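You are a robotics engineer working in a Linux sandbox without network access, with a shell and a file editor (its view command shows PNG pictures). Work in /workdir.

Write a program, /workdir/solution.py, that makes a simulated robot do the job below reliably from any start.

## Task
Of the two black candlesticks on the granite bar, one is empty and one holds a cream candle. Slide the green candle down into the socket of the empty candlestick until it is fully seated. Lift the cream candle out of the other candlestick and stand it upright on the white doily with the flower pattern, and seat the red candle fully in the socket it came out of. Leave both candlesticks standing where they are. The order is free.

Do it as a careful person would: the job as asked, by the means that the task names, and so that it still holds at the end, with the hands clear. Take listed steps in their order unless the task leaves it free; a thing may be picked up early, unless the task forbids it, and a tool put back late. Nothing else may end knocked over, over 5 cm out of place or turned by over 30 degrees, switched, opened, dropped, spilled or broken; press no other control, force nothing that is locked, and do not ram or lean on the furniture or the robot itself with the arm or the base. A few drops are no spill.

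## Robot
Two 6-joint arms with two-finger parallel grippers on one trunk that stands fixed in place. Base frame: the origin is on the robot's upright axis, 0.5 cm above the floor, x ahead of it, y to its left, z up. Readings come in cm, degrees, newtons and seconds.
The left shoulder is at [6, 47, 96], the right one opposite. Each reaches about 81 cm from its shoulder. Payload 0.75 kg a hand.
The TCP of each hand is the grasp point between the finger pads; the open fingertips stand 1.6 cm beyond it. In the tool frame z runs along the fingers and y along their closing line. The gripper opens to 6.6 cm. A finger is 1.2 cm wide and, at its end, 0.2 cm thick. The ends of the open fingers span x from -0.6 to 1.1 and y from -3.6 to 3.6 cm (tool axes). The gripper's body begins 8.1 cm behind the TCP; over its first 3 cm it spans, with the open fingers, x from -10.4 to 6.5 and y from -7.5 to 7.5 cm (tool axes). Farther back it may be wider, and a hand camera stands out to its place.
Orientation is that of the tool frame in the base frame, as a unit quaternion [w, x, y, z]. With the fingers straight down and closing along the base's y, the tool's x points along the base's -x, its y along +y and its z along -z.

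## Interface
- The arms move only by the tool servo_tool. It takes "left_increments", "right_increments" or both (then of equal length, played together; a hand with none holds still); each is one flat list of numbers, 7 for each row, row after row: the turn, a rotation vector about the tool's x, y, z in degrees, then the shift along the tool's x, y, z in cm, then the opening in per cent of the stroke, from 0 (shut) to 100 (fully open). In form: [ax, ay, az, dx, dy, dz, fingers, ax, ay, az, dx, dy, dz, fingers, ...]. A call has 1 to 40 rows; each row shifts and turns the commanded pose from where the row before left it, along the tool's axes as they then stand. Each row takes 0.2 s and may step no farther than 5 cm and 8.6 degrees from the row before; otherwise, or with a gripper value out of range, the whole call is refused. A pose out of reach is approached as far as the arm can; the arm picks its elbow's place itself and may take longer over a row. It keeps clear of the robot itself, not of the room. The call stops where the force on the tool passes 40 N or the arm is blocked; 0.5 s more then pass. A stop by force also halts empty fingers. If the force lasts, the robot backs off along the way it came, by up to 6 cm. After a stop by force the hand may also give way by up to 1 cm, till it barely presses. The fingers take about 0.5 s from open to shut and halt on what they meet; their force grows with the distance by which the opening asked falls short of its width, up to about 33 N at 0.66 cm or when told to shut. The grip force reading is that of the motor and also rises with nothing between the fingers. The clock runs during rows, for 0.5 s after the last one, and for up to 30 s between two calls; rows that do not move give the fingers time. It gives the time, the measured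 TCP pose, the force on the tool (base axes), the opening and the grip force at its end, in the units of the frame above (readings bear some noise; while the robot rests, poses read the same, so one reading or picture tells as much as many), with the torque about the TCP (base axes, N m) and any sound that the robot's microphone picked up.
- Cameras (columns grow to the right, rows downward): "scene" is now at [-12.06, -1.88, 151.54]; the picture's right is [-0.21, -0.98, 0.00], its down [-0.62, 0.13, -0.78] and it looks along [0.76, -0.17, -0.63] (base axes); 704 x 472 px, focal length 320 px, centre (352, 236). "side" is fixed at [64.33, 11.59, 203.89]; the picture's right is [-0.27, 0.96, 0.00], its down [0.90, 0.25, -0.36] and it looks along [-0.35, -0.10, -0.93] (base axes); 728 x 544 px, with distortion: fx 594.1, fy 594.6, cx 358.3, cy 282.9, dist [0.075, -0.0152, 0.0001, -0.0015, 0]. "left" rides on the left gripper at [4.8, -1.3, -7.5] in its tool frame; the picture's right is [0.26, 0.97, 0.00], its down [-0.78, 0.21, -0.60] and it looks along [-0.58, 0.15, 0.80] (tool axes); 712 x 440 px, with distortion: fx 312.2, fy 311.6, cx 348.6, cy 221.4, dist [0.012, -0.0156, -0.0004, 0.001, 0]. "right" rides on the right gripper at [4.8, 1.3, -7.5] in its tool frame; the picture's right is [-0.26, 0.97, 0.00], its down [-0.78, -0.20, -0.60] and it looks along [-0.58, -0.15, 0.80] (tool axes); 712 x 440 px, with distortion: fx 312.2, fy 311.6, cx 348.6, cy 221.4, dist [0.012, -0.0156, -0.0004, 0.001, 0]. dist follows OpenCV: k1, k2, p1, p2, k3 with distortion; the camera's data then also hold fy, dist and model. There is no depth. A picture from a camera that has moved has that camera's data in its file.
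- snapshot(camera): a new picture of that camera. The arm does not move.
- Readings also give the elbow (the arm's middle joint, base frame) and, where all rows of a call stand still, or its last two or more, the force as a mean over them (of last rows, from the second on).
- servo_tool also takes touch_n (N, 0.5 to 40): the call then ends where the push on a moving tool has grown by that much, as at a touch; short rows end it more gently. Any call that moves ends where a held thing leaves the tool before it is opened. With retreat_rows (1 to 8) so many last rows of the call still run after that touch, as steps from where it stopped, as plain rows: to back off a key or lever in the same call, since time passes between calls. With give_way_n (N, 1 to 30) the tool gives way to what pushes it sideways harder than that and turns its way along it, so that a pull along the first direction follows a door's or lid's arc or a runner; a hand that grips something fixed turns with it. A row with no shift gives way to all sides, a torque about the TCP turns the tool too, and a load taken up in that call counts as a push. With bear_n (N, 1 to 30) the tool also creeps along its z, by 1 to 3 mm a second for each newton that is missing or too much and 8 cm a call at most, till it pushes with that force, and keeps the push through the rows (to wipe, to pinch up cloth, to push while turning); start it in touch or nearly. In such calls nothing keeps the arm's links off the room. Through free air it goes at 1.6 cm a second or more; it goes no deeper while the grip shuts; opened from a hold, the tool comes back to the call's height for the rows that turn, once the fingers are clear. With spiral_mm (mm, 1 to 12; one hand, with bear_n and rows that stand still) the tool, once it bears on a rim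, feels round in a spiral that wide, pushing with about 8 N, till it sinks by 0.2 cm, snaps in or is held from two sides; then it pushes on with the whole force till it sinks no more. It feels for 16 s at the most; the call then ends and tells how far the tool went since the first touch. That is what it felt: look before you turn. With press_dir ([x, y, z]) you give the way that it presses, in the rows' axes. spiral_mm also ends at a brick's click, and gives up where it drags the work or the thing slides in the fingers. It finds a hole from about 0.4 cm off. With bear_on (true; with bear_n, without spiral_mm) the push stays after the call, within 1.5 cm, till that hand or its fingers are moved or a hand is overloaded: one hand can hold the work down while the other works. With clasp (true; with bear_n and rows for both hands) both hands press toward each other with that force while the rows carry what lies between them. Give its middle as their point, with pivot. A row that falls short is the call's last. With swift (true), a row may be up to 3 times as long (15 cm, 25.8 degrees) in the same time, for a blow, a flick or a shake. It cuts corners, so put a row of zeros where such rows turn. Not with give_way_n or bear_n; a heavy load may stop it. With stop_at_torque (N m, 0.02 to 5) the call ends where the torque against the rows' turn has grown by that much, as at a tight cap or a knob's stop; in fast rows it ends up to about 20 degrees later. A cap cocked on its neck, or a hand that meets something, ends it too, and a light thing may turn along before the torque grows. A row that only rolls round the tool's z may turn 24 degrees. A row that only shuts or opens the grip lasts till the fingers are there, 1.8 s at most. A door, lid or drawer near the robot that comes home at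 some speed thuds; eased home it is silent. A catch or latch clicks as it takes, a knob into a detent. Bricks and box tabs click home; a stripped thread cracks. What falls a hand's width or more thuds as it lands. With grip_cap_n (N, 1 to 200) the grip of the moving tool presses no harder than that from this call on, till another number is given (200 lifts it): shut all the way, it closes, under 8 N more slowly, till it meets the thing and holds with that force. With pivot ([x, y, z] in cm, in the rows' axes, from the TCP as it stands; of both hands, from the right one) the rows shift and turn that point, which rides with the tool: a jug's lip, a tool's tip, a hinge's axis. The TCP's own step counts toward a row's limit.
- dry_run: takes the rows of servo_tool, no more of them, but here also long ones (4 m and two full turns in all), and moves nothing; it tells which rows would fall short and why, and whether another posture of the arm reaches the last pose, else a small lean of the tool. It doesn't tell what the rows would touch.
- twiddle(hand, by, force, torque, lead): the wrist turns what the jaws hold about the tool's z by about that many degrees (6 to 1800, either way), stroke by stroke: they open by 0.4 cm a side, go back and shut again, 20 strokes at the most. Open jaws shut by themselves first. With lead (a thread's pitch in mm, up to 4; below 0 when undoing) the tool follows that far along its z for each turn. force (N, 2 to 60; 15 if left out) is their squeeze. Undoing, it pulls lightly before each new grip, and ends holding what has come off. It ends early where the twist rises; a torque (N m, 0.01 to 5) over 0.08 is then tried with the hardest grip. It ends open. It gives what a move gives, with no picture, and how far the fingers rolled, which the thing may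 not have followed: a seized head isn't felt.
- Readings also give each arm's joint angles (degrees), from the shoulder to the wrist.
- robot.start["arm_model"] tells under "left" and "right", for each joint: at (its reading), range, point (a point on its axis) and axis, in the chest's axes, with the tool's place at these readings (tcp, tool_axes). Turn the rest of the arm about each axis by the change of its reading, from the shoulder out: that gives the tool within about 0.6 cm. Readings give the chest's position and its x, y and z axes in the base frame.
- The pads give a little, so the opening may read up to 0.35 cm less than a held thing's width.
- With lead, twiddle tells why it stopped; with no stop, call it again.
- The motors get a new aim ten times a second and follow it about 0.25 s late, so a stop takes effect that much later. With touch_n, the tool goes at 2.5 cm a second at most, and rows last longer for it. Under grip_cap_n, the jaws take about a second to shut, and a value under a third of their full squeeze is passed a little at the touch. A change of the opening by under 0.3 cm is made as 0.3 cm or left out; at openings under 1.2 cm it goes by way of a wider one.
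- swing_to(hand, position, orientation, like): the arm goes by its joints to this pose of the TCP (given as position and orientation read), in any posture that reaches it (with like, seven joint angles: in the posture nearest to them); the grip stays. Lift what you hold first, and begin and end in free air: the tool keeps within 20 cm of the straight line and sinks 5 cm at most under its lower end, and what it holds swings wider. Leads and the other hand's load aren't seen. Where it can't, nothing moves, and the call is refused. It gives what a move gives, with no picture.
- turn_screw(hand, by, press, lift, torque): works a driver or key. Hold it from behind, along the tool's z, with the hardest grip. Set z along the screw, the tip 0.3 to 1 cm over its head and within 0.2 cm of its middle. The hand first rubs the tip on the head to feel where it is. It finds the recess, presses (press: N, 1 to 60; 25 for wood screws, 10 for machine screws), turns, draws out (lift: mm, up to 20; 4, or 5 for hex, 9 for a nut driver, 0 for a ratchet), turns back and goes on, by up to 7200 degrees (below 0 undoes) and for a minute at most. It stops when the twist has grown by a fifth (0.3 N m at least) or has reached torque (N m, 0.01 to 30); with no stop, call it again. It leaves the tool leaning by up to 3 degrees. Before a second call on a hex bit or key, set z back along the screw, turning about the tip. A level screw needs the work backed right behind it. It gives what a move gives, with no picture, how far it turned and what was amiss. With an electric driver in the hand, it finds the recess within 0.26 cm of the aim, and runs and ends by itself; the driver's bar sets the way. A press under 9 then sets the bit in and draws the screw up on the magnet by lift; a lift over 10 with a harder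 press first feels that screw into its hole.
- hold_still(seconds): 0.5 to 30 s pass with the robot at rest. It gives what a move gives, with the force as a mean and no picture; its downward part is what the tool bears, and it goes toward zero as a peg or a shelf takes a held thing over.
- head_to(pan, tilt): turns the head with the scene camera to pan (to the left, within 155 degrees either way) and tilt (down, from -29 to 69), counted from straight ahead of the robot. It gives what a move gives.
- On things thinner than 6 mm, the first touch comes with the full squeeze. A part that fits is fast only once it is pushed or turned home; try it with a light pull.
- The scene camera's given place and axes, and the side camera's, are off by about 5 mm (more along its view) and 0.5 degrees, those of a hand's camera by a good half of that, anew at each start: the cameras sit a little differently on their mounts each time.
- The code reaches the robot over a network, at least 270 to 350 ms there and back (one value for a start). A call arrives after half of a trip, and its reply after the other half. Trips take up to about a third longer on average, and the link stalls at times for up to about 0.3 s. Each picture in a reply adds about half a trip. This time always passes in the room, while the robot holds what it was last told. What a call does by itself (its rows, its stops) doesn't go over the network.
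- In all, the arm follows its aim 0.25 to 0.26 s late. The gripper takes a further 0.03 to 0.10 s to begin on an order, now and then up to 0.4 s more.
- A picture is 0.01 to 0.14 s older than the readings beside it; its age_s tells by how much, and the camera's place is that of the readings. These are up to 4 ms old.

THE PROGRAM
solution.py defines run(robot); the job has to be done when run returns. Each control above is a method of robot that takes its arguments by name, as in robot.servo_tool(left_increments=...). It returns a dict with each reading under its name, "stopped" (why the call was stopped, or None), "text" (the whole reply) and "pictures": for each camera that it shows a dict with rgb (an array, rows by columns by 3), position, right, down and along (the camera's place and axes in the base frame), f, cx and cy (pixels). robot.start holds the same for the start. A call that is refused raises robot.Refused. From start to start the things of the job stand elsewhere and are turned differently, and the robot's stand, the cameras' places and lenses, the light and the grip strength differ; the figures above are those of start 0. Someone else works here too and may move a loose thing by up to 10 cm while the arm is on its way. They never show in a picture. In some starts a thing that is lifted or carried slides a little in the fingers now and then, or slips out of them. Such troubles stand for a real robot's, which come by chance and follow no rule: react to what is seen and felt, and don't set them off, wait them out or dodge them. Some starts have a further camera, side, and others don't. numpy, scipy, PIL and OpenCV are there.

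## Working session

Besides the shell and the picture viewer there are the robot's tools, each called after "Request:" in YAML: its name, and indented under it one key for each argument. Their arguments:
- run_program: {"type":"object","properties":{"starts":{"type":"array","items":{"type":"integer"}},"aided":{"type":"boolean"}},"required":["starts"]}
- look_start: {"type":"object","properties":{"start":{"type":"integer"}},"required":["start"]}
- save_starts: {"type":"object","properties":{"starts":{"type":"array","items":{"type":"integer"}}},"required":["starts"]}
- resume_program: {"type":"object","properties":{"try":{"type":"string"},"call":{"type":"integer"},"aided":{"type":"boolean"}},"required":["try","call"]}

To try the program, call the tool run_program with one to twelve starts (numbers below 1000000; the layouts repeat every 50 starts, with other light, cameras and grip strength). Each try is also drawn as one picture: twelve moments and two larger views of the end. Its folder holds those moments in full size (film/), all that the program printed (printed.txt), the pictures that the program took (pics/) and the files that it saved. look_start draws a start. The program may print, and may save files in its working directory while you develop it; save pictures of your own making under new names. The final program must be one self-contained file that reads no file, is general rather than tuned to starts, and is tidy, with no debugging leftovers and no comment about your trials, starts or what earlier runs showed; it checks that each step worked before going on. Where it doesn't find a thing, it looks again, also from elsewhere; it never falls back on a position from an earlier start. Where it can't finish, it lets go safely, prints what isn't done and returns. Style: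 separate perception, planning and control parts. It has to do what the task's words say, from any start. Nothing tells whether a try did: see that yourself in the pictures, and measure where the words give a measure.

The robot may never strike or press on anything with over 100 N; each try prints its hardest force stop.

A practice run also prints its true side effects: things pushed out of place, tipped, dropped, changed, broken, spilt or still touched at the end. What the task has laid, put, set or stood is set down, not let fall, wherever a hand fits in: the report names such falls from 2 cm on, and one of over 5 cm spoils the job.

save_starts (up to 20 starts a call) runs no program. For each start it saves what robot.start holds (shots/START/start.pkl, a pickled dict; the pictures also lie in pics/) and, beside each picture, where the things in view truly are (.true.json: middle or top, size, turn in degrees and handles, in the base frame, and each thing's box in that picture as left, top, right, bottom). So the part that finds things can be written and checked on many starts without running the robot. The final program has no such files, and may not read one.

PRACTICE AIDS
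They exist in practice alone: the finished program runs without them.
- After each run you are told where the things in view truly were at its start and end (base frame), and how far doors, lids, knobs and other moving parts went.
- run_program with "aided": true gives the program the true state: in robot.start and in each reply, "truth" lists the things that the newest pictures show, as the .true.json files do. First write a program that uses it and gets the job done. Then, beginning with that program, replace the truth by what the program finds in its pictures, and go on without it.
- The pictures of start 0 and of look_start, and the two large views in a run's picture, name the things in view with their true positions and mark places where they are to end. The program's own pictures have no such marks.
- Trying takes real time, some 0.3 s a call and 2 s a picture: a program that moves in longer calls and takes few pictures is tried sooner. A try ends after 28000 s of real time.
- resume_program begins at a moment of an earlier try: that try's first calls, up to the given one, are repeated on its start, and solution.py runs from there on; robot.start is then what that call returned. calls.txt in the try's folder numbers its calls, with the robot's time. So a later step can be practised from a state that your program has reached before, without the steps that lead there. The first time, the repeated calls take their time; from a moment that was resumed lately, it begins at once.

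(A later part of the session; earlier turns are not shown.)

View /workdir/dev/m.png

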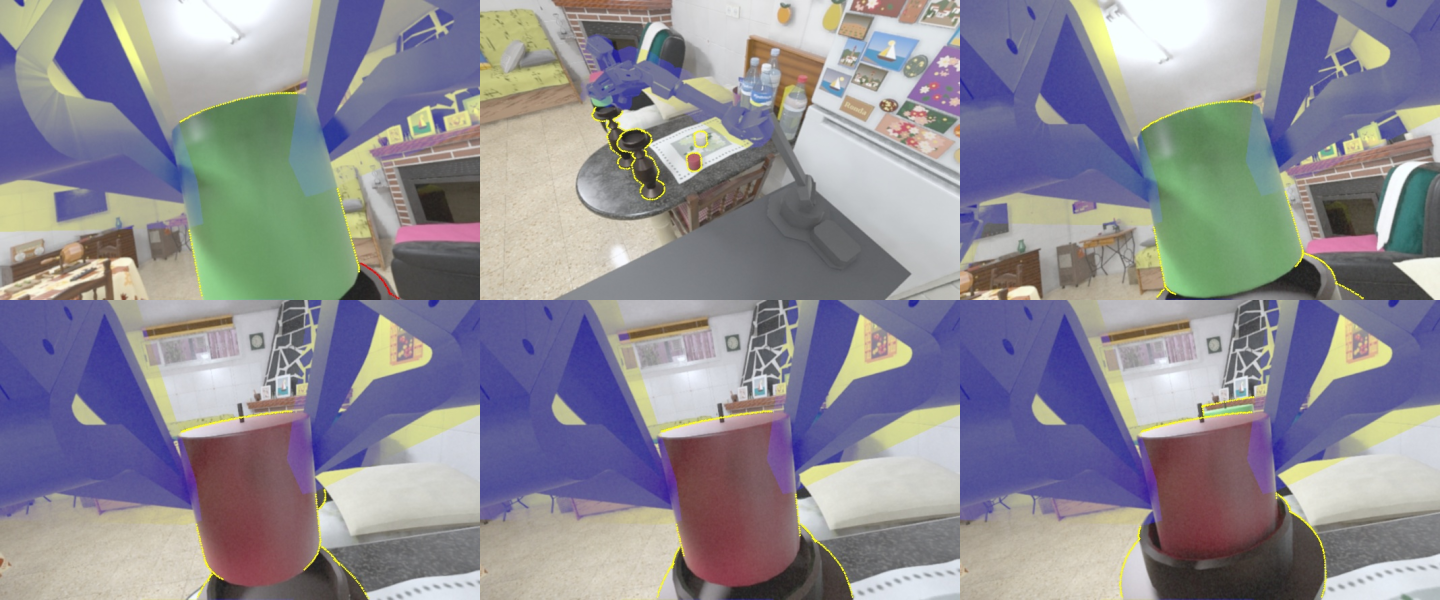

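```bash
cd /workdir && cat src/a_head.py && cat src/b1_view.py
```

```text
"""Seats a green and a red candle in two candlesticks and stands a cream one on a doily.

Lengths are in cm, angles in radians unless named otherwise. A thing's frame has its origin
in the middle of its foot and z along its axis.
"""
from dataclasses import dataclass
from functools import cached_property, partial
from itertools import takewhile

import cv2
import numpy as np
from scipy.spatial.transform import Rotation

UP = np.array([0.0, 0.0, 1.0])
TCP = np.zeros(3)
CANDLE_R, CANDLE_H = 2.68, 5.42
MIDDLE = CANDLE_H / 2 * UP
STICK_R, RING_R, SEAT_H, RIM_H = 4.46, 3.36, 25.14, 26.53
DOILY_HALF = np.array([19.1, 14.0])
BAR_END_R, BAR_HALF_WIDTH = 24.5, 21.0
SIDES = ("left", "right")
CANDLES = ("cream", "green", "red")
STICKS = ("first candlestick", "second candlestick")


# ------------------------------------------------------------------ geometry

def unit(v):
    return v / np.maximum(np.linalg.norm(v, axis=-1, keepdims=True), 1e-12)


def ramp(value, zero, one):
    return np.clip((value - zero) / (one - zero), 0, 1)


def rotation(vector):
    return Rotation.from_rotvec(vector).as_matrix()


def rotation_vector(matrix):
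    return Rotation.from_matrix(matrix).as_rotvec()


def turn_between(a, b):
    """The rotation vector of the smallest turn from direction a to direction b."""
    cross = np.cross(a, b)
    return unit(cross) * np.arctan2(np.linalg.norm(cross), a @ b)


@dataclass
class Pose:
    """A frame: its origin and its axes as columns."""
    p: np.ndarray
    R: np.ndarray

    @staticmethod
    def upright(x, y, z):
        return Pose(np.array([x, y, z], float), np.eye(3))

    def __matmul__(self, other):
        return Pose(self.p + self.R @ other.p, self.R @ other.R)

    def inverse(self):
        return Pose(-self.R.T @ self.p, self.R.T)

    def apply(self, points):
        return points @ self.R.T + self.p

    def shifted(self, shift):
        return Pose(self.p + shift, self.R)

    def twisted(self, twist, pivot):
        """Turned by twist[3:] about a pivot and shifted by twist[:3]."""
        turn = rotation(twist[3:])
        return Pose(pivot + turn @ (self.p - pivot) + twist[:3], turn @ self.R)

    def twist_to(self, other, pivot):
        turn = other.R @ self.R.T
        return np.r_[other.p - pivot - turn @ (self.p - pivot), rotation_vector(turn)]


def in_steps(poses, cm, degrees):
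    """Poses along the straight ways between the given ones, at most that far apart."""
    steps = poses[:1]
    for before, after in zip(poses, poses[1:]):
        twist = before.twist_to(after, before.p)
        count = 1 + int(max(np.linalg.norm(twist[:3]) / cm, np.degrees(np.linalg.norm(twist[3:])) / degrees))
        steps += [before.twisted(twist * (k + 1) / count, before.p) for k in range(count)]
    return steps


END_OVER_END = Pose(CANDLE_H * UP, np.diag([1.0, -1.0, -1.0]))


def tool_axes(heading, pitch):
    """Tool axes with the fingers along a heading, pitched down, and closing level."""
    heading, pitch = np.broadcast_arrays(heading, pitch)
    z = np.stack([np.cos(heading) * np.cos(pitch), np.sin(heading) * np.cos(pitch), -np.sin(pitch)], -1)
    y = np.stack([-np.sin(heading), np.cos(heading), np.zeros(heading.shape)], -1)
    return np.stack([np.cross(y, z), y, z], -1)


def bearing(R):
    """The heading and the pitch of tool axes."""
    return np.arctan2(-R[..., 0, 1], R[..., 1, 1]), np.arctan2(-R[..., 2, 2], -R[..., 2, 0])


def level_directions(step, end=360):
    return [rotation(np.radians(degrees) * UP)[:, 0] for degrees in range(0, end, step)]


def at_rest(place, axis):
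    """The stable pose nearest to an axis of a candle on a level top, with its middle over a place."""
    if axis[2] > 0.7:
        return Pose.upright(*place)
    if axis[2] < -0.7:
        return Pose.upright(*place) @ END_OVER_END
    R = tool_axes(np.arctan2(axis[1], axis[0]), 0.0)
    return Pose(place + CANDLE_R * UP - R @ MIDDLE, R)


class Linkage:
    """One arm's kinematics, elbow up, and its bulk as spheres."""

    def __init__(self, side, start):
        model = start["arm_model"][side]
        points = np.array(model["point"])
        self.shoulder = points[1] + start["chest position"]
        self.upper = np.linalg.norm(points[3] - points[1])
        self.fore = np.linalg.norm(points[5] - points[3])
        self.hand = np.linalg.norm(model["tcp"] - points[5])
        self.inward = -1.0 if side == "left" else 1.0
        half = [(0.25, 3.2, 1.0, 0.75), (0.2, 3.5, -0.6, 1.0), (0.2, 3.8, -2.6, 1.6), (0.4, 4.3, -5.2, 2.3),
                (1.0, 5.1, -7.8, 2.4), (-1.5, 5.1, -8.0, 2.4), (1.5, 2.2, -10.0, 2.8), (-2.0, 2.2, -10.0, 2.8)]
        middle = [(4.9, 1.3 * self.inward, -8.2, 1.8), (-5.5, 0, -11.5, 2.6), (-8.2, 0, -10.8, 3.2),
                  (0, 0, -13.5, 4.0), (-1.5, 0, -17.0, 4.5), (0, 0, -20.0, 4.2)]
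        spheres = np.array(half + [(x, -y, z, r) for x, y, z, r in half] + middle)
        self.hand_centres = spheres[:, :3]
        self.fore_shares = np.linspace(0.15, 1, 6)
        self.radii = np.r_[spheres[:, 3], np.linspace(4.0, 5.5, 6)]

    def solve(self, p, R):
        """Joint angles, wrist and elbow for arrays of tool poses."""
        wrist = p - self.hand * R[..., 2]
        w = wrist - self.shoulder
        swing = np.arctan2(w[..., 1], w[..., 0])
        span = np.linalg.norm(w, axis=-1)
        lean = np.arctan2(np.hypot(w[..., 0], w[..., 1]), w[..., 2])

        def corner(near, far):
            return np.arccos(np.clip((near ** 2 + span ** 2 - far ** 2) / (2 * near * span), -1, 1))

        upper, fore = lean - corner(self.upper, self.fore), lean + corner(self.fore, self.upper)
        frame = tool_axes(swing, fore - np.pi / 2)
        M = np.swapaxes(frame, -1, -2) @ R
        joints = np.stack([swing, upper, fore - upper, np.arctan2(M[..., 1, 2], M[..., 0, 2]),
                           np.arccos(np.clip(M[..., 2, 2], -1, 1)), np.arctan2(M[..., 2, 1], -M[..., 2, 0])], -1)
        return joints, wrist, wrist - self.fore * frame[..., 2]

    def joints(self, pose):
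        return self.solve(pose.p, pose.R)[0]

    def pose(self, q):
        frame = tool_axes(q[0], q[1] + q[2] - np.pi / 2)
        R = frame @ Rotation.from_euler("ZYZ", q[3:]).as_matrix()
        elbow = self.shoulder + self.upper * tool_axes(q[0], q[1] - np.pi / 2)[:, 2]
        return Pose(elbow + self.fore * frame[:, 2] + self.hand * R[:, 2], R)

    def bulk(self, p, R):
        """Centres of the spheres that hold the hand and the forearm."""
        _, wrist, elbow = self.solve(p, R)
        hand = p[..., None, :] + self.hand_centres @ np.swapaxes(R, -1, -2)
        fore = wrist[..., None, :] + self.fore_shares[:, None] * (elbow - wrist)[..., None, :]
        return np.concatenate([hand, fore], -2)


# ------------------------------------------------------- perception: pictures

# Turned shapes, as (radius, height) from the foot up.
CANDLE_SHAPE = np.array([(0, 0), (CANDLE_R, 0), (CANDLE_R, CANDLE_H), (0, CANDLE_H)])
STICK_SHAPE = np.array([(0, 0), (4.0, 0), (4.0, 1.0), (1.49, 2.48), (1.96, 4.89), (3.76, 9.97), (3.26, 14.91),
                        (1.2, 17.93), (1.95, 19.43), (0.78, 20.96), (0.78, 23.57), (STICK_R, 24.44),
                        (STICK_R, 24.94), (RING_R, 24.94), (RING_R, RIM_H), (0, RIM_H)])


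class Body:
    """A candle or candlestick at a pose in a camera's frame."""

    def __init__(self, name, pose):
        self.shape, self.colour = (CANDLE_SHAPE, name) if name in CANDLES else (STICK_SHAPE, "black")
        self.foot, self.axis = pose.p, pose.R[:, 2]
        self.eye_height = -self.foot @ self.axis
        out = -self.foot - self.eye_height * self.axis
        self.eye_distance, self.toward = np.linalg.norm(out), unit(out)
        self.across = np.cross(self.axis, self.toward)

    def rings(self, arc=np.pi):
        """Points round the shape's circles, up to arc either way from the side that faces the camera."""
        angle = np.linspace(-arc, arc, 41)[:, None]
        circle = np.cos(angle) * self.toward + np.sin(angle) * self.across
        return self.foot + self.shape[:, 1, None, None] * self.axis + self.shape[:, 0, None, None] * circle

    def solids(self, arc=np.pi):
        rings = self.rings(arc)
        return np.concatenate([rings[1:-2], rings[2:-1]], 1)

    def inside(self, points):
        """Surface points drawn well into the body."""
        height = ((points - self.foot) @ self.axis)[:, None]
        out = points - self.foot - height * self.axis
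        out -= unit(out) * 0.7
        return self.foot + np.clip(height, 0.8, self.shape[-1, 1] - 0.8) * self.axis + out

    def contour(self, step):
        """Points where sight lines graze the surface, step radians apart, with tangents and outward directions."""
        far, height = self.eye_distance, self.eye_height
        r, h = self.shape.T
        along = unit(np.diff(self.shape, axis=0))
        normal = np.column_stack([along[:, 1], -along[:, 0]])
        level = normal[:, 0] * r[:-1] - normal[:, 1] * (height - h[:-1])
        sight = np.maximum(np.hypot(far, height - h), 3)
        rows = []
        for i in range(1, len(r) - 1):
            if along[i - 1] @ normal[i] > 1e-3:
                angle = np.linspace(0, 2 * np.pi, int(2 * np.pi * r[i] / step / sight[i]) + 4, endpoint=False)
                faces = normal[i - 1:i + 1, :1] * far * np.cos(angle) > level[i - 1:i + 1, None]
                outward = normal[i - 1] + normal[i]
                rows += [(r[i], h[i], a, 0, 0, 1, *outward) for a in angle[faces[0] != faces[1]]]
            if abs(level[i]) < normal[i, 0] * far:
                angle = np.arccos(level[i] / (normal[i, 0] * far))
                length = np.hypot(r[i + 1] - r[i], h[i + 1] - h[i])
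                count = int(length * far / step / sight[i] ** 2)
                rows += [(*(self.shape[i] + along[i] * length * (k + 0.5) / count), a, *along[i], 0, *normal[i])
                         for k in range(count) for a in (angle, -angle)]
        r, h, angle, t_out, t_up, t_round, n_out, n_up = np.array(rows).reshape(-1, 8).T[..., None]
        out = np.cos(angle) * self.toward + np.sin(angle) * self.across
        return (self.foot + r * out + h * self.axis,
                t_out * out + t_up * self.axis + t_round * np.cross(self.axis, out),
                n_out * out + n_up * self.axis)


@dataclass
class Fit:
    """The twist that lays a body on its picture, the covariance that is left, and how well it fits (0 to 1)."""
    twist: np.ndarray
    covariance: np.ndarray
    quality: float


class View:
    """A picture, freed of lens distortion and set in a blank margin."""
    MARGIN = 80

    def __init__(self, picture):
        rgb = np.asarray(picture["rgb"], np.float32)
        axes = np.column_stack([picture["right"], picture["down"], picture["along"]])
        self.stated = Pose(np.array(picture["position"], float), Rotation.from_matrix(axes).as_matrix())
        self.focal = np.array([picture["f"], picture.get("fy") or picture["f"]])
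        self.centre = np.array([picture["cx"], picture["cy"]]) - 0.5 + self.MARGIN
        self.size = np.array(rgb.shape[1::-1]) + 2 * self.MARGIN
        lens, canvas = (np.vstack([np.column_stack([np.diag(self.focal), self.centre - margin]), UP])
                        for margin in (self.MARGIN, 0))
        dist = np.zeros(5) if picture.get("dist") is None else np.array(picture["dist"], float)
        maps = cv2.initUndistortRectifyMap(lens, dist, None, canvas, self.size.tolist(), cv2.CV_32FC1)
        self.valid = cv2.remap(np.ones(rgb.shape[:2], np.uint8), *maps, cv2.INTER_NEAREST) > 0
        palest = rgb.min(-1)
        white = np.median(rgb[palest >= np.percentile(palest, 75)], axis=0) + 1
        rgb = cv2.remap(rgb * (white.mean() / white), *maps, cv2.INTER_LINEAR, borderMode=cv2.BORDER_REPLICATE)
        self.white = min(white.mean(), 190)
        self.tone = np.sqrt(cv2.GaussianBlur(rgb, (0, 0), 0.7) + 4)

    @cached_property
    def tints(self):
        """For each colour, how far each pixel has it (0 to 1)."""
        red, green, blue = cv2.split(2 * np.log(self.tone))
        light = self.tone.max(-1) ** 2 / self.white
        chroma = np.maximum(abs(green - red), abs(green - blue))
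        return {"green": ramp(green - red, 0.2, 0.45) * ramp(green - blue, 0.15, 0.35) * ramp(light, 0.15, 0.3),
                "red": ramp(red - green, 0.15, 0.5) * ramp(green - blue, 0.15, 0.03) * ramp(light, 0.12, 0.24),
                "cream": ramp(chroma, 0.4, 0.22) * ramp(light, 0.25, 0.45),
                "black": ramp(light, 0.7, 0.25)}

    @cached_property
    def edges(self):
        """How distinct an edge runs across each of eight directions: sharp maps and widened ones."""
        gx, gy = (cv2.Sobel(self.tone, cv2.CV_32F, *order, scale=1 / 8) for order in ((1, 0), (0, 1)))
        xx, xy, yy = (np.einsum("ijk,ijk->ij", a, b) for a, b in ((gx, gx), (gx, gy), (gy, gy)))
        angles = np.arange(8, dtype=np.float32) * np.pi / 8
        slopes = [np.sqrt(abs(xx * c * c + 2 * xy * c * s + yy * s * s))
                  for c, s in zip(np.cos(angles), np.sin(angles))]
        excess = [np.maximum(slopes[k] - slopes[k - 4], 0) ** 2 for k in range(8)]
        return [np.array([cv2.GaussianBlur(cv2.dilate(e / (e + 0.2), np.ones((width, width))), (0, 0), width / 3)
                          for e in excess]) for width in (3, 7)]

    def project(self, points):
        return self.centre + self.focal * points[..., :2] / np.maximum(points[..., 2:], 0.3)

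    def index(self, pixels):
        nearest = np.clip(np.round(pixels), 0, self.size - 1).astype(int)
        return nearest[..., 1], nearest[..., 0]

    def paint(self, image, solids, value):
        """Fills in convex solids, each given by its corners."""
        for corners in solids:
            if corners[:, 2].max() > 1:
                pixels = np.round(4 * np.clip(self.project(corners), -8000, 8000)).astype(np.int32)
                cv2.fillConvexPoly(image, cv2.convexHull(pixels), float(value), shift=2)
        return image

    def outline(self, body, clear=None):
        """Points, pixels and outward normals of a body's silhouette, within the mask clear if given."""
        points, tangents, outward = body.contour(2.5 / self.focal[0])
        pixels = self.project(points)
        plane = np.cross(points, tangents)
        normals = unit(plane[:, :2] * np.sign((plane * outward).sum(-1, keepdims=True)))
        silhouette = self.paint(np.zeros(self.valid.shape, np.uint8), body.solids(), 1)
        keep = (silhouette[self.index(pixels + 2.5 * normals)] == 0) & (points[:, 2] > 2)
        keep &= ((pixels > 0) & (pixels < self.size)).all(-1)
        if clear is not None:
            keep &= clear[self.index(pixels)]
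        return points[keep], pixels[keep], normals[keep]

    def likeness(self, body, clear, twists, pivot):
        """A rough measure of how well the body fits after each of many twists."""
        points, _, normals = self.outline(body)
        if len(points) < 8:
            return np.zeros(len(twists))
        stride = 1 + len(points) // 90
        points, normals = points[::stride], normals[::stride]
        near = int(np.linalg.norm(points.mean(0)) < 40)
        turns = np.swapaxes(rotation(twists[:, 3:]), 1, 2)
        pixels, core = (self.project((p - pivot) @ turns + pivot + twists[:, None, :3])
                        for p in (points, body.inside(points)))
        rim, core = self.index(pixels), self.index(core)
        direction = np.round(np.arctan2(normals[:, 1], normals[:, 0]) * 8 / np.pi).astype(int) % 8
        edges = self.edges[near][(direction, *rim)]
        if body.colour == "black":
            inner, outer = (self.tone[..., 1][self.index(pixels + way * (2 + 3 * near) * normals)] for way in (-1, 1))
            edges *= 0.5 + 0.5 * np.tanh(2 * (outer - inner))
        edge = (edges * clear[rim]).sum(1) / (clear[rim].sum(1) + 0.1 * len(points))
        return edge * self.colour_fit(body, clear, core)

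    def colour_fit(self, body, clear, at):
        return ramp((self.tints[body.colour][at] * clear[at]).sum(-1) / np.maximum(clear[at].sum(-1), 1), 0.2, 0.75)

    def nearest_edges(self, pixels, normals, reach):
        """For each outline pixel, the offset along its normal to the likeliest edge, and how distinct that is."""
        offsets = np.arange(-np.ceil(2 * reach) - 2, np.ceil(2 * reach) + 2.1, 0.5)
        lines = pixels[:, None] + offsets[:, None] * normals[:, None]
        run = normals[:, None, ::-1] * [1, -1]
        strips = [cv2.remap(self.tone, np.float32(lines + k * run), None, cv2.INTER_LINEAR) for k in (-1, 0, 1)]
        tones = sum(strips) / 3
        askew = np.linalg.norm(strips[2] - strips[0], axis=-1)[:, 2:-2] / 2
        slope = np.maximum(np.linalg.norm(tones[:, 3:-1] - tones[:, 1:-3], axis=-1) - askew, 0)
        steep = np.linalg.norm(tones[:, 2:] ** 2 - tones[:, :-2] ** 2, axis=-1)
        before, here, after = steep[:, :-2], steep[:, 1:-1], steep[:, 2:]
        distinct = ((here >= before) & (here > after)) * slope ** 2 / (slope ** 2 + 0.08 + askew ** 2)
        best = (distinct * slope ** 0.25 * np.exp(-0.5 * (offsets[2:-2] / reach) ** 2)).argmax(1)
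        pick = np.arange(len(best)), best
        bend = np.minimum(before[pick] - 2 * here[pick] + after[pick], -1e-6)
        fine = np.clip(0.25 * (before[pick] - after[pick]) / bend, -0.25, 0.25)
        inner, outer = (tones[pick[0], np.clip(best + k, 0, len(offsets) - 1)].mean(-1) for k in (-2, 6))
        glare = 0.48 * (outer - inner) / (outer + inner)
        return offsets[2:-2][best] + fine + glare, distinct[pick]

    def refine(self, body_at, clear, twist, pivot, prior):
        """Draws a twisted body's outline onto the nearest edges, by robust least squares."""
        stiffness = np.linalg.inv(prior)
        for reach in (5, 3.5, 2.5, 1.8, 1.4, 1.2)[2 * int(np.linalg.norm(pivot) > 40):]:
            body = body_at(twist)
            points, pixels, normals = self.outline(body, clear)
            if len(points) < 6:
                return Fit(twist, prior, 0.0)
            offsets, distinct = self.nearest_edges(pixels, normals, reach)
            slant = -(normals * (pixels - self.centre)).sum(1)
            by_shift = np.column_stack([normals * self.focal, slant]) / points[:, 2:]
            J = np.column_stack([by_shift, np.cross(points - pivot - twist[:3], by_shift)])
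            step = np.zeros(6)
            for _ in range(4):
                weighted = J.T * 0.5 * distinct / (1 + (2 * (offsets - J @ step) / reach) ** 2) ** 2
                covariance = np.linalg.inv(weighted @ J + stiffness)
                step = covariance @ (weighted @ offsets - stiffness @ twist)
            twist = twist + step
        on_edge = (distinct * np.exp(-0.5 * ((offsets - J @ step) / 0.6) ** 2)).sum()
        by_chance = 0.2 * (np.linalg.slogdet(prior)[1] - np.linalg.slogdet(covariance)[1])
        core = self.index(self.project(body.inside(points)))
        return Fit(twist, covariance, (on_edge - by_chance) / (len(points) + 4) * self.colour_fit(body, clear, core))

    def fit(self, body_at, clear, pivot, prior):
        """The best fit of a body whose twist about the pivot has the covariance prior."""
        random = np.random.default_rng(0)
        scale = np.linalg.cholesky(prior).T
        best = np.zeros((1, 6))
        for width, count in ((1.3, 3000), (0.3, 40)):
            draws = (best + width * random.standard_normal((count, len(best), 6))).reshape(-1, 6)
            merit = self.likeness(body_at(np.zeros(6)), clear, draws @ scale, pivot)
            best = draws[np.argsort(-merit * np.exp(-0.004 * (draws ** 2).sum(1)))[:40]]
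        starts = [np.zeros(6)]
        for twist in best @ scale:
            apart = self.project(pivot + np.array(starts)[:, :3]) - self.project(pivot + twist[:3])
            if len(starts) < 4 and np.linalg.norm(apart, axis=1).min() > 1.5:
                starts.append(twist)
        return max((self.refine(body_at, clear, twist, pivot, prior) for twist in starts), key=lambda f: f.quality)
```

```bash
cd /workdir && cat src/b2_world.py
```

```text
# ---------------------------------------------------------- perception: world

def spread(cm, degrees):
    """Standard deviations of a twist."""
    return np.r_[np.broadcast_to(cm, 3), np.radians(np.broadcast_to(degrees, 3))]


class Belief:
    """A tree of frames with six unknown errors each, all in one Gaussian. A hand's errors are its joints'."""

    def __init__(self, names, links):
        self.slots = {name: slice(6 * i, 6 * i + 6) for i, name in enumerate((*links, *names))}
        self.x = np.zeros(6 * len(self.slots))
        self.P = np.zeros((len(self.x), len(self.x)))
        self.links, self.joints, self.mounts = links, {}, {}

    def __contains__(self, name):
        return name in self.mounts

    def parent(self, name):
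        return self.mounts[name][0] if name in self else None

    def mount(self, name, parent, pose, deviations):
        slot = self.slots[name]
        self.mounts[name] = (parent, pose)
        self.x[slot] = self.P[slot] = self.P[:, slot] = 0
        self.loosen(name, deviations)

    def loosen(self, name, deviations):
        self.P[self.slots[name], self.slots[name]] += np.diag(deviations ** 2)

    def saved(self):
        return self.x.copy(), self.P.copy(), dict(self.mounts)

    def restore(self, saved):
        self.x, self.P, self.mounts = saved[0].copy(), saved[1].copy(), dict(saved[2])

    def pose(self, name, x=None):
        """A frame's pose in the base frame."""
        error = (self.x if x is None else x)[self.slots[name]]
        if name in self.links:
            return self.links[name].pose(self.joints[name] + error)
        parent, mount = self.mounts[name]
        local = mount @ Pose(error[:3], rotation(error[3:]))
        return self.pose(parent, x) @ local if parent else local

    def relative(self, frame, name, x=None):
        return self.pose(frame, x).inverse() @ self.pose(name, x)

    def sensitivity(self, frame, name, pivot):
        """How the twist of name within frame depends on the errors."""
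        G = np.zeros((6, len(self.x)))
        now = self.relative(frame, name)
        for node in (frame, name):
            while node:
                for i in range(len(self.x))[self.slots[node]]:
                    nudged = self.x + 1e-5 * (np.arange(len(self.x)) == i)
                    G[:, i] = now.twist_to(self.relative(frame, name, nudged), pivot) / 1e-5
                node = self.parent(node)
        return G


@dataclass
class Shot:
    """A view, the frame of its camera, and the mask of what the robot doesn't hide in it."""
    eye: str
    view: View
    free: np.ndarray


class World(Belief):
    """Where the things, the hands and the cameras are, as the pictures tell."""
    SEEN, GONE = 0.32, 0.05
    FINGER = np.array([(1.3, -0.1, 1.9), (-0.8, -0.1, 1.9), (1.3, 0.6, 1.9), (2.6, -0.1, -4.3), (3.2, -0.1, -5.6),
                       (-2.2, -0.1, -6.5), (2.6, 2.2, -4.3), (3.2, 2.2, -5.6), (-2.2, 2.2, -6.5), (2, 0, -7.5)])

    def __init__(self, links):
        eyes = [camera + " camera" for camera in ("scene", "side", *SIDES)]
        super().__init__(("bar", "bar end", "doily", *eyes, *STICKS, *CANDLES), links)
        self.openings, self.fallen = {}, set()
        self.mount("bar", None, Pose.upright(0, 0, 87), spread((0, 0, 2.5), 0))
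        for side in links:
            self.loosen(side, np.radians([1.4, 1.0, 1.2, 3.0, 2.5, 3.0]))

    def things(self):
        return [name for name in (*STICKS, *CANDLES) if name in self]

    def missing(self, names=(*STICKS, *CANDLES, "doily")):
        return [name for name in names if name not in self]

    def load(self, holder):
        """The candle in a hand or a candlestick, or None."""
        return next((name for name in CANDLES if self.parent(name) == holder), None)

    def note_arm(self, side, joints, opening):
        travel = min(np.abs(joints - self.joints.get(side, joints)).max(), 1.0)
        self.loosen(side, np.radians([0.1, 0.15, 0.15, 0.3, 0.3, 0.3]) * np.sqrt(travel))
        self.joints[side], self.openings[side] = joints, opening

    def rest(self, name, support, place, cm, axis=UP):
        """Notes that a thing rests on the bar or in a candlestick, within cm of a place."""
        place = (place - self.pose(support).p) * [1, 1, 0] + (support in STICKS) * SEAT_H * UP
        self.mount(name, support, at_rest(place, axis), spread(0.05, 0.1))
        self.unsettle(name, cm)

    def unsettle(self, name, cm):
        """Allows for a thing having been nudged in the ways that its support leaves free."""
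        if self.parent(name) != "bar":
            self.loosen(name, spread(0.6 * cm, 8 * cm))
        elif abs(self.pose(name).R[2, 2]) < 0.5:
            self.loosen(name, spread((0, cm, cm), (10 * cm, 0, 0)))
        else:
            self.loosen(name, spread((cm, cm, 0), 0))

    def hold(self, name, side):
        self.mount(name, side, self.relative(side, name), spread(0.3, 3))
        self.fallen.discard(name)

    def lose(self, name):
        """Notes that a thing's place is unknown. A lost candle may rest any way up."""
        if self.load(name):
            self.lose(self.load(name))
        del self.mounts[name]
        if name in CANDLES:
            self.fallen.add(name)

    def shot(self, camera, picture):
        view, eye = View(picture), camera + " camera"
        if camera in SIDES:
            if eye not in self:
                mount = self.links[camera].pose(self.joints[camera]).inverse() @ view.stated
                self.mount(eye, camera, mount, spread((0.15, 0.15, 0.25), 0.25))
        elif eye not in self or not np.allclose(self.mounts[eye][1].R, view.stated.R, atol=2e-3):
            self.mount(eye, None, view.stated, spread((0.3, 0.3, 0.5), 0.35))
        hidden = np.zeros(view.valid.shape, np.uint8)
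        to_eye = self.pose(eye).inverse()
        ball = unit(np.random.default_rng(0).standard_normal((60, 3)))
        for side, link in self.links.items():
            tool = self.pose(side)
            if side == camera:
                finger = self.FINGER + [0, self.openings[side] / 2, 0]
                solids = tool.apply(np.array([finger, finger * [1, -1, 1]]))
            else:
                solids = link.bulk(tool.p, tool.R)[:, None] + (link.radii[:, None, None] + 1.2) * ball
            view.paint(hidden, to_eye.apply(solids), 1)
        return Shot(eye, view, view.valid & (hidden == 0))

    def depth(self, shot, name, place):
        """The order in which things hide each other: by level distance, a raised candle before its candlestick."""
        raised = name in CANDLES and place[2] > self.pose("bar").p[2] + SEAT_H - 1
        return np.linalg.norm((place - self.pose(shot.eye).p)[:2]) - 2.0 * raised

    def depth_map(self, shot, without):
        layers = []
        for name in self.things():
            if name != without:
                body, depth = Body(name, self.relative(shot.eye, name)), self.depth(shot, name, self.pose(name).p)
                layers.append((depth, body.solids()))
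                if name in STICKS:
                    layers.append((depth - RING_R, body.solids(np.pi / 2)[-1:]))
        depths = np.full(shot.free.shape, 1e3, np.float32)
        for depth, solids in sorted(layers, key=lambda layer: -layer[0]):
            shot.view.paint(depths, solids, depth)
        return cv2.erode(np.where(shot.free, depths, np.float32(-1e3)), np.ones((5, 5)))

    def match(self, shot, name):
        """Fits a thing near where it is believed to be and learns from it. Gives the quality; None if hidden."""
        view = shot.view
        clear = self.depth_map(shot, name) > self.depth(shot, name, self.pose(name).p)
        body = Body(name, self.relative(shot.eye, name))
        points = view.outline(body, clear)[0]
        if len(points) < 12 or len(points) * 2.5 * np.median(points[:, 2]) / view.focal[0] < 4.0:
            return None
        pivot = points.mean(0)
        G = self.sensitivity(shot.eye, name, pivot)
        noise = np.diag(spread(0.015 + 0.0004 * np.linalg.norm(pivot), 0.2) ** 2)
        noise[:3, :3] += 0.005 ** 2 * np.outer(pivot, pivot)
        prior = G @ self.P @ G.T + noise
        stiffness = np.linalg.inv(prior)
        gain = self.P @ G.T @ stiffness

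        def body_at(twist):
            pose = self.relative(shot.eye, name, self.x + gain @ twist)
            return Body(name, pose.twisted(noise @ stiffness @ twist, pivot))

        fit = view.fit(body_at, clear, pivot, prior)
        if fit.quality >= self.SEEN:
            self.x = self.x + gain @ fit.twist
            self.P = self.P - gain @ (prior - fit.covariance) @ gain.T
            self.P = (self.P + self.P.T) / 2
        return fit.quality

    def has_room(self, name, places):
        others = [other for other in self.things() if other != name]
        return np.all([np.linalg.norm(places - self.pose(other).p, axis=-1) > 4.5 for other in others], axis=0)

    def choose(self, shots, name, guesses):
        """Tries each guess, a function that mounts the thing, and keeps the one that the shots bear out best."""
        before = self.saved()
        best = (0.0, before)
        for guess in guesses:
            self.restore(before)
            guess()
            qualities = [self.match(shot, name) for shot in shots]
            support = sum(max(quality - self.SEEN, -0.03) for quality in qualities if quality is not None)
            if support > best[0] and self.has_room(name, self.pose(name).p):
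                best = (support, self.saved())
        self.restore(best[1])
        return best[0] > 0

    def prominence(self, shots, name):
        return sum(len(shot.view.outline(Body(name, self.relative(shot.eye, name)), shot.free)[0]) for shot in shots)

    def track(self, shots, need=()):
        """Follows the known things into new shots, and names those that were seen."""
        seen = []
        for name in sorted(self.things(), key=lambda name: -self.prominence(shots, name)):
            if self.parent(name) in SIDES:
                self.loosen(name, spread(0.1, 1.5))
            qualities = [quality for quality in (self.match(shot, name) for shot in shots) if quality is not None]
            sought = name in need or max(qualities, default=1) < self.GONE
            if max(qualities, default=0) >= self.SEEN or (sought and self.find_again(shots, name)):
                seen.append(name)
                self.settle_wick(shots, name)
        return seen

    def find_again(self, shots, name):
        if self.choose(shots, name, [partial(self.unsettle, name, 1.5)]):
            return True
        return self.parent(name) == "bar" and self.find(shots, name)

    def candidates(self, shot, name, axes):
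        """The places on the bar, each with one of the axes, where a thing looks likeliest to rest."""
        to_eye, depths = self.pose(shot.eye).inverse(), self.depth_map(shot, name)
        tile = np.mgrid[-5:5:0.5, -5:5:0.5, 0:1].reshape(3, -1).T
        twists = np.column_stack([tile @ to_eye.R.T, 0 * tile])
        places, merits = [], []
        middles = np.mgrid[20:91:10, -45:46:10, 0:1].reshape(3, -1).T + self.pose("bar").p
        for middle in middles[self.inset(middles) > -6] if "bar end" in self else middles:
            clear = depths > self.depth(shot, name, middle)
            bodies = [Body(name, to_eye @ at_rest(middle, axis)) for axis in axes]
            places.append(middle + tile)
            merits.append([shot.view.likeness(body, clear, twists, body.foot) for body in bodies])
        places, merits = np.concatenate(places), np.concatenate(merits, 1)
        merits *= self.has_room(name, places)
        found = []
        while len(found) < 2 + len(axes) and merits.max() > 0.12:
            k, i = np.unravel_index(merits.argmax(), merits.shape)
            found.append((places[i], axes[k]))
            merits[k, np.linalg.norm(places - places[i], axis=1) < 3] = 0
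        return found

    def find(self, shots, name):
        """Searches the whole bar for a thing."""
        axes = [UP, *level_directions(30, 180)] if name in self.fallen else [UP]
        guesses = [partial(self.rest, name, "bar", place, 1.5, axis)
                   for shot in shots for place, axis in self.candidates(shot, name, axes)]
        return self.choose(shots, name, guesses)

    def settle_wick(self, shots, name):
        """Tells a fallen candle's ends apart by the wick, a dark spot in the middle of its top."""
        disc = np.mgrid[-1.4:1.5:0.1, -1.4:1.5:0.1, 0:1].reshape(3, -1).T
        for shot in shots if name in self.fallen and self.parent(name) == "bar" else ():
            pose = self.relative(shot.eye, name)
            top_shows = pose.apply(MIDDLE) @ pose.R[:, 2] < 0
            end = pose @ Pose.upright(0, 0, CANDLE_H * top_shows)
            at = shot.view.index(shot.view.project(end.apply(disc)))
            clear = self.depth_map(shot, name)[at] > self.depth(shot, name, self.pose(name).p)
            pixels_per_cm = shot.view.focal[0] * abs(end.p @ end.R[:, 2]) / (end.p @ end.p)
            if clear.all() and pixels_per_cm > 3:
                light = shot.view.tone[at].max(-1) ** 2
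                has_wick = light[np.linalg.norm(disc, axis=1) < 0.9].min() < 0.85 * np.median(light)
                if has_wick != top_shows:
                    self.rest(name, "bar", self.pose(name).apply(MIDDLE), 0.5, -self.pose(name).R[:, 2])

    def tint_share(self, shots, name):
        """How far the pictures show a candle's colour where it is believed to be; 1 if it is hidden."""
        shares = [1.0]
        for shot in shots:
            body = Body(name, self.relative(shot.eye, name))
            area = shot.view.paint(np.zeros(shot.free.shape, np.uint8), body.solids(), 1) > 0
            area &= self.depth_map(shot, name) > self.depth(shot, name, self.pose(name).p)
            shares += list(shot.view.tints[name][area])
        return np.mean(shares)

    def socket_tint(self, shots, stick, colour):
        """The share of a socket's mouth that shows a colour, seen from above; 0 if it is hidden."""
        mouth = np.mgrid[-1.5:1.6, -1.5:1.6, 0:1].reshape(3, -1).T + (RIM_H + 0.3) * UP
        tints = []
        for shot in shots:
            if unit(self.relative(stick, shot.eye).p - RIM_H * UP)[2] > 0.25:
                at = shot.view.index(shot.view.project(self.relative(shot.eye, stick).apply(mouth)))
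                clear = self.depth_map(shot, stick)[at] > self.depth(shot, stick, self.pose(stick).p) - RING_R
                tints += list(shot.view.tints[colour][at][clear])
        return np.mean(tints) if len(tints) >= 6 else 0.0

    def find_in_socket(self, shots, name):
        for stick in STICKS:
            if stick in self and name not in self and self.socket_tint(shots, stick, name) > 0.8:
                self.rest(name, stick, self.pose(stick).p, 0.35)

    def find_bar_and_doily(self, shots):
        """Finds the doily as a white border on dark stone, and the bar's end as a dark half disc before it."""
        grid = np.moveaxis(np.mgrid[0:120, -70:70, 0:1][..., 0], 0, -1) + self.pose("bar").p
        light, weight = np.zeros((2, *grid.shape[:2]), np.float32)
        for shot in shots:
            at = shot.view.index(shot.view.project(self.pose(shot.eye).inverse().apply(grid)))
            clear = self.depth_map(shot, None)[at] > 999
            light += clear * ramp(shot.view.tone[at].min(-1) ** 2 / shot.view.white, 0.3, 0.95)
            weight += clear

        def best_contrast(pale, dark, allowed=True):
            pale, dark = (cv2.filter2D(light, -1, band) / (cv2.filter2D(weight, -1, band) + 20)
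                          for band in (np.float32(pale), np.float32(dark)))
            contrast = (pale - dark) * allowed
            return contrast.max(), grid.reshape(-1, 3)[contrast.argmax()] * [1, 1, 0]

        offsets = np.moveaxis(np.mgrid[-27:28, -27:28, 0:1][..., 0], 0, -1)
        fits = []
        for R in rotation(np.radians(np.arange(0, 180, 2))[:, None] * UP):
            inset = (DOILY_HALF - abs(offsets @ R)[..., :2]).min(-1)
            fits.append((*best_contrast(abs(inset - 2.5) < 2.5, abs(inset + 1.5) < 1.5), R))
        contrast, place, R = max(fits, key=lambda fit: fit[0])
        if contrast > 0.5:
            doily = Pose(place, R if place @ R[:, 0] > 0 else R * [-1, -1, 1])
            inset = np.where(offsets @ doily.R[:, 0] < 5, BAR_END_R - np.linalg.norm(offsets, axis=-1), np.inf)
            near = np.linalg.norm((grid - place)[..., :2], axis=-1) < DOILY_HALF[0] + BAR_END_R
            _, place = best_contrast(abs(inset + 1.5) < 1.5, abs(inset - 1.5) < 1.5, near)
            self.mount("doily", "bar", doily, spread(0, 0))
            self.mount("bar end", "bar", Pose(place, doily.R), spread(0, 0))

    def inset(self, points):
        """How far points lie inside of the bar's edge."""
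        x, y, _ = np.moveaxis(self.pose("bar end").inverse().apply(points), -1, 0)
        return np.maximum(BAR_END_R - np.hypot(x, y), BAR_HALF_WIDTH - np.hypot(np.minimum(x, 0), y))

    def survey(self, shots):
        """Looks for all that is missing."""
        for name in ("green", *STICKS, "red", "cream"):
            for colour in CANDLES:
                self.find_in_socket(shots, colour)
            if name not in self and (name != "cream" or name in self.fallen) and self.find(shots, name):
                self.settle_wick(shots, name)
        if "doily" not in self:
            self.find_bar_and_doily(shots)
```

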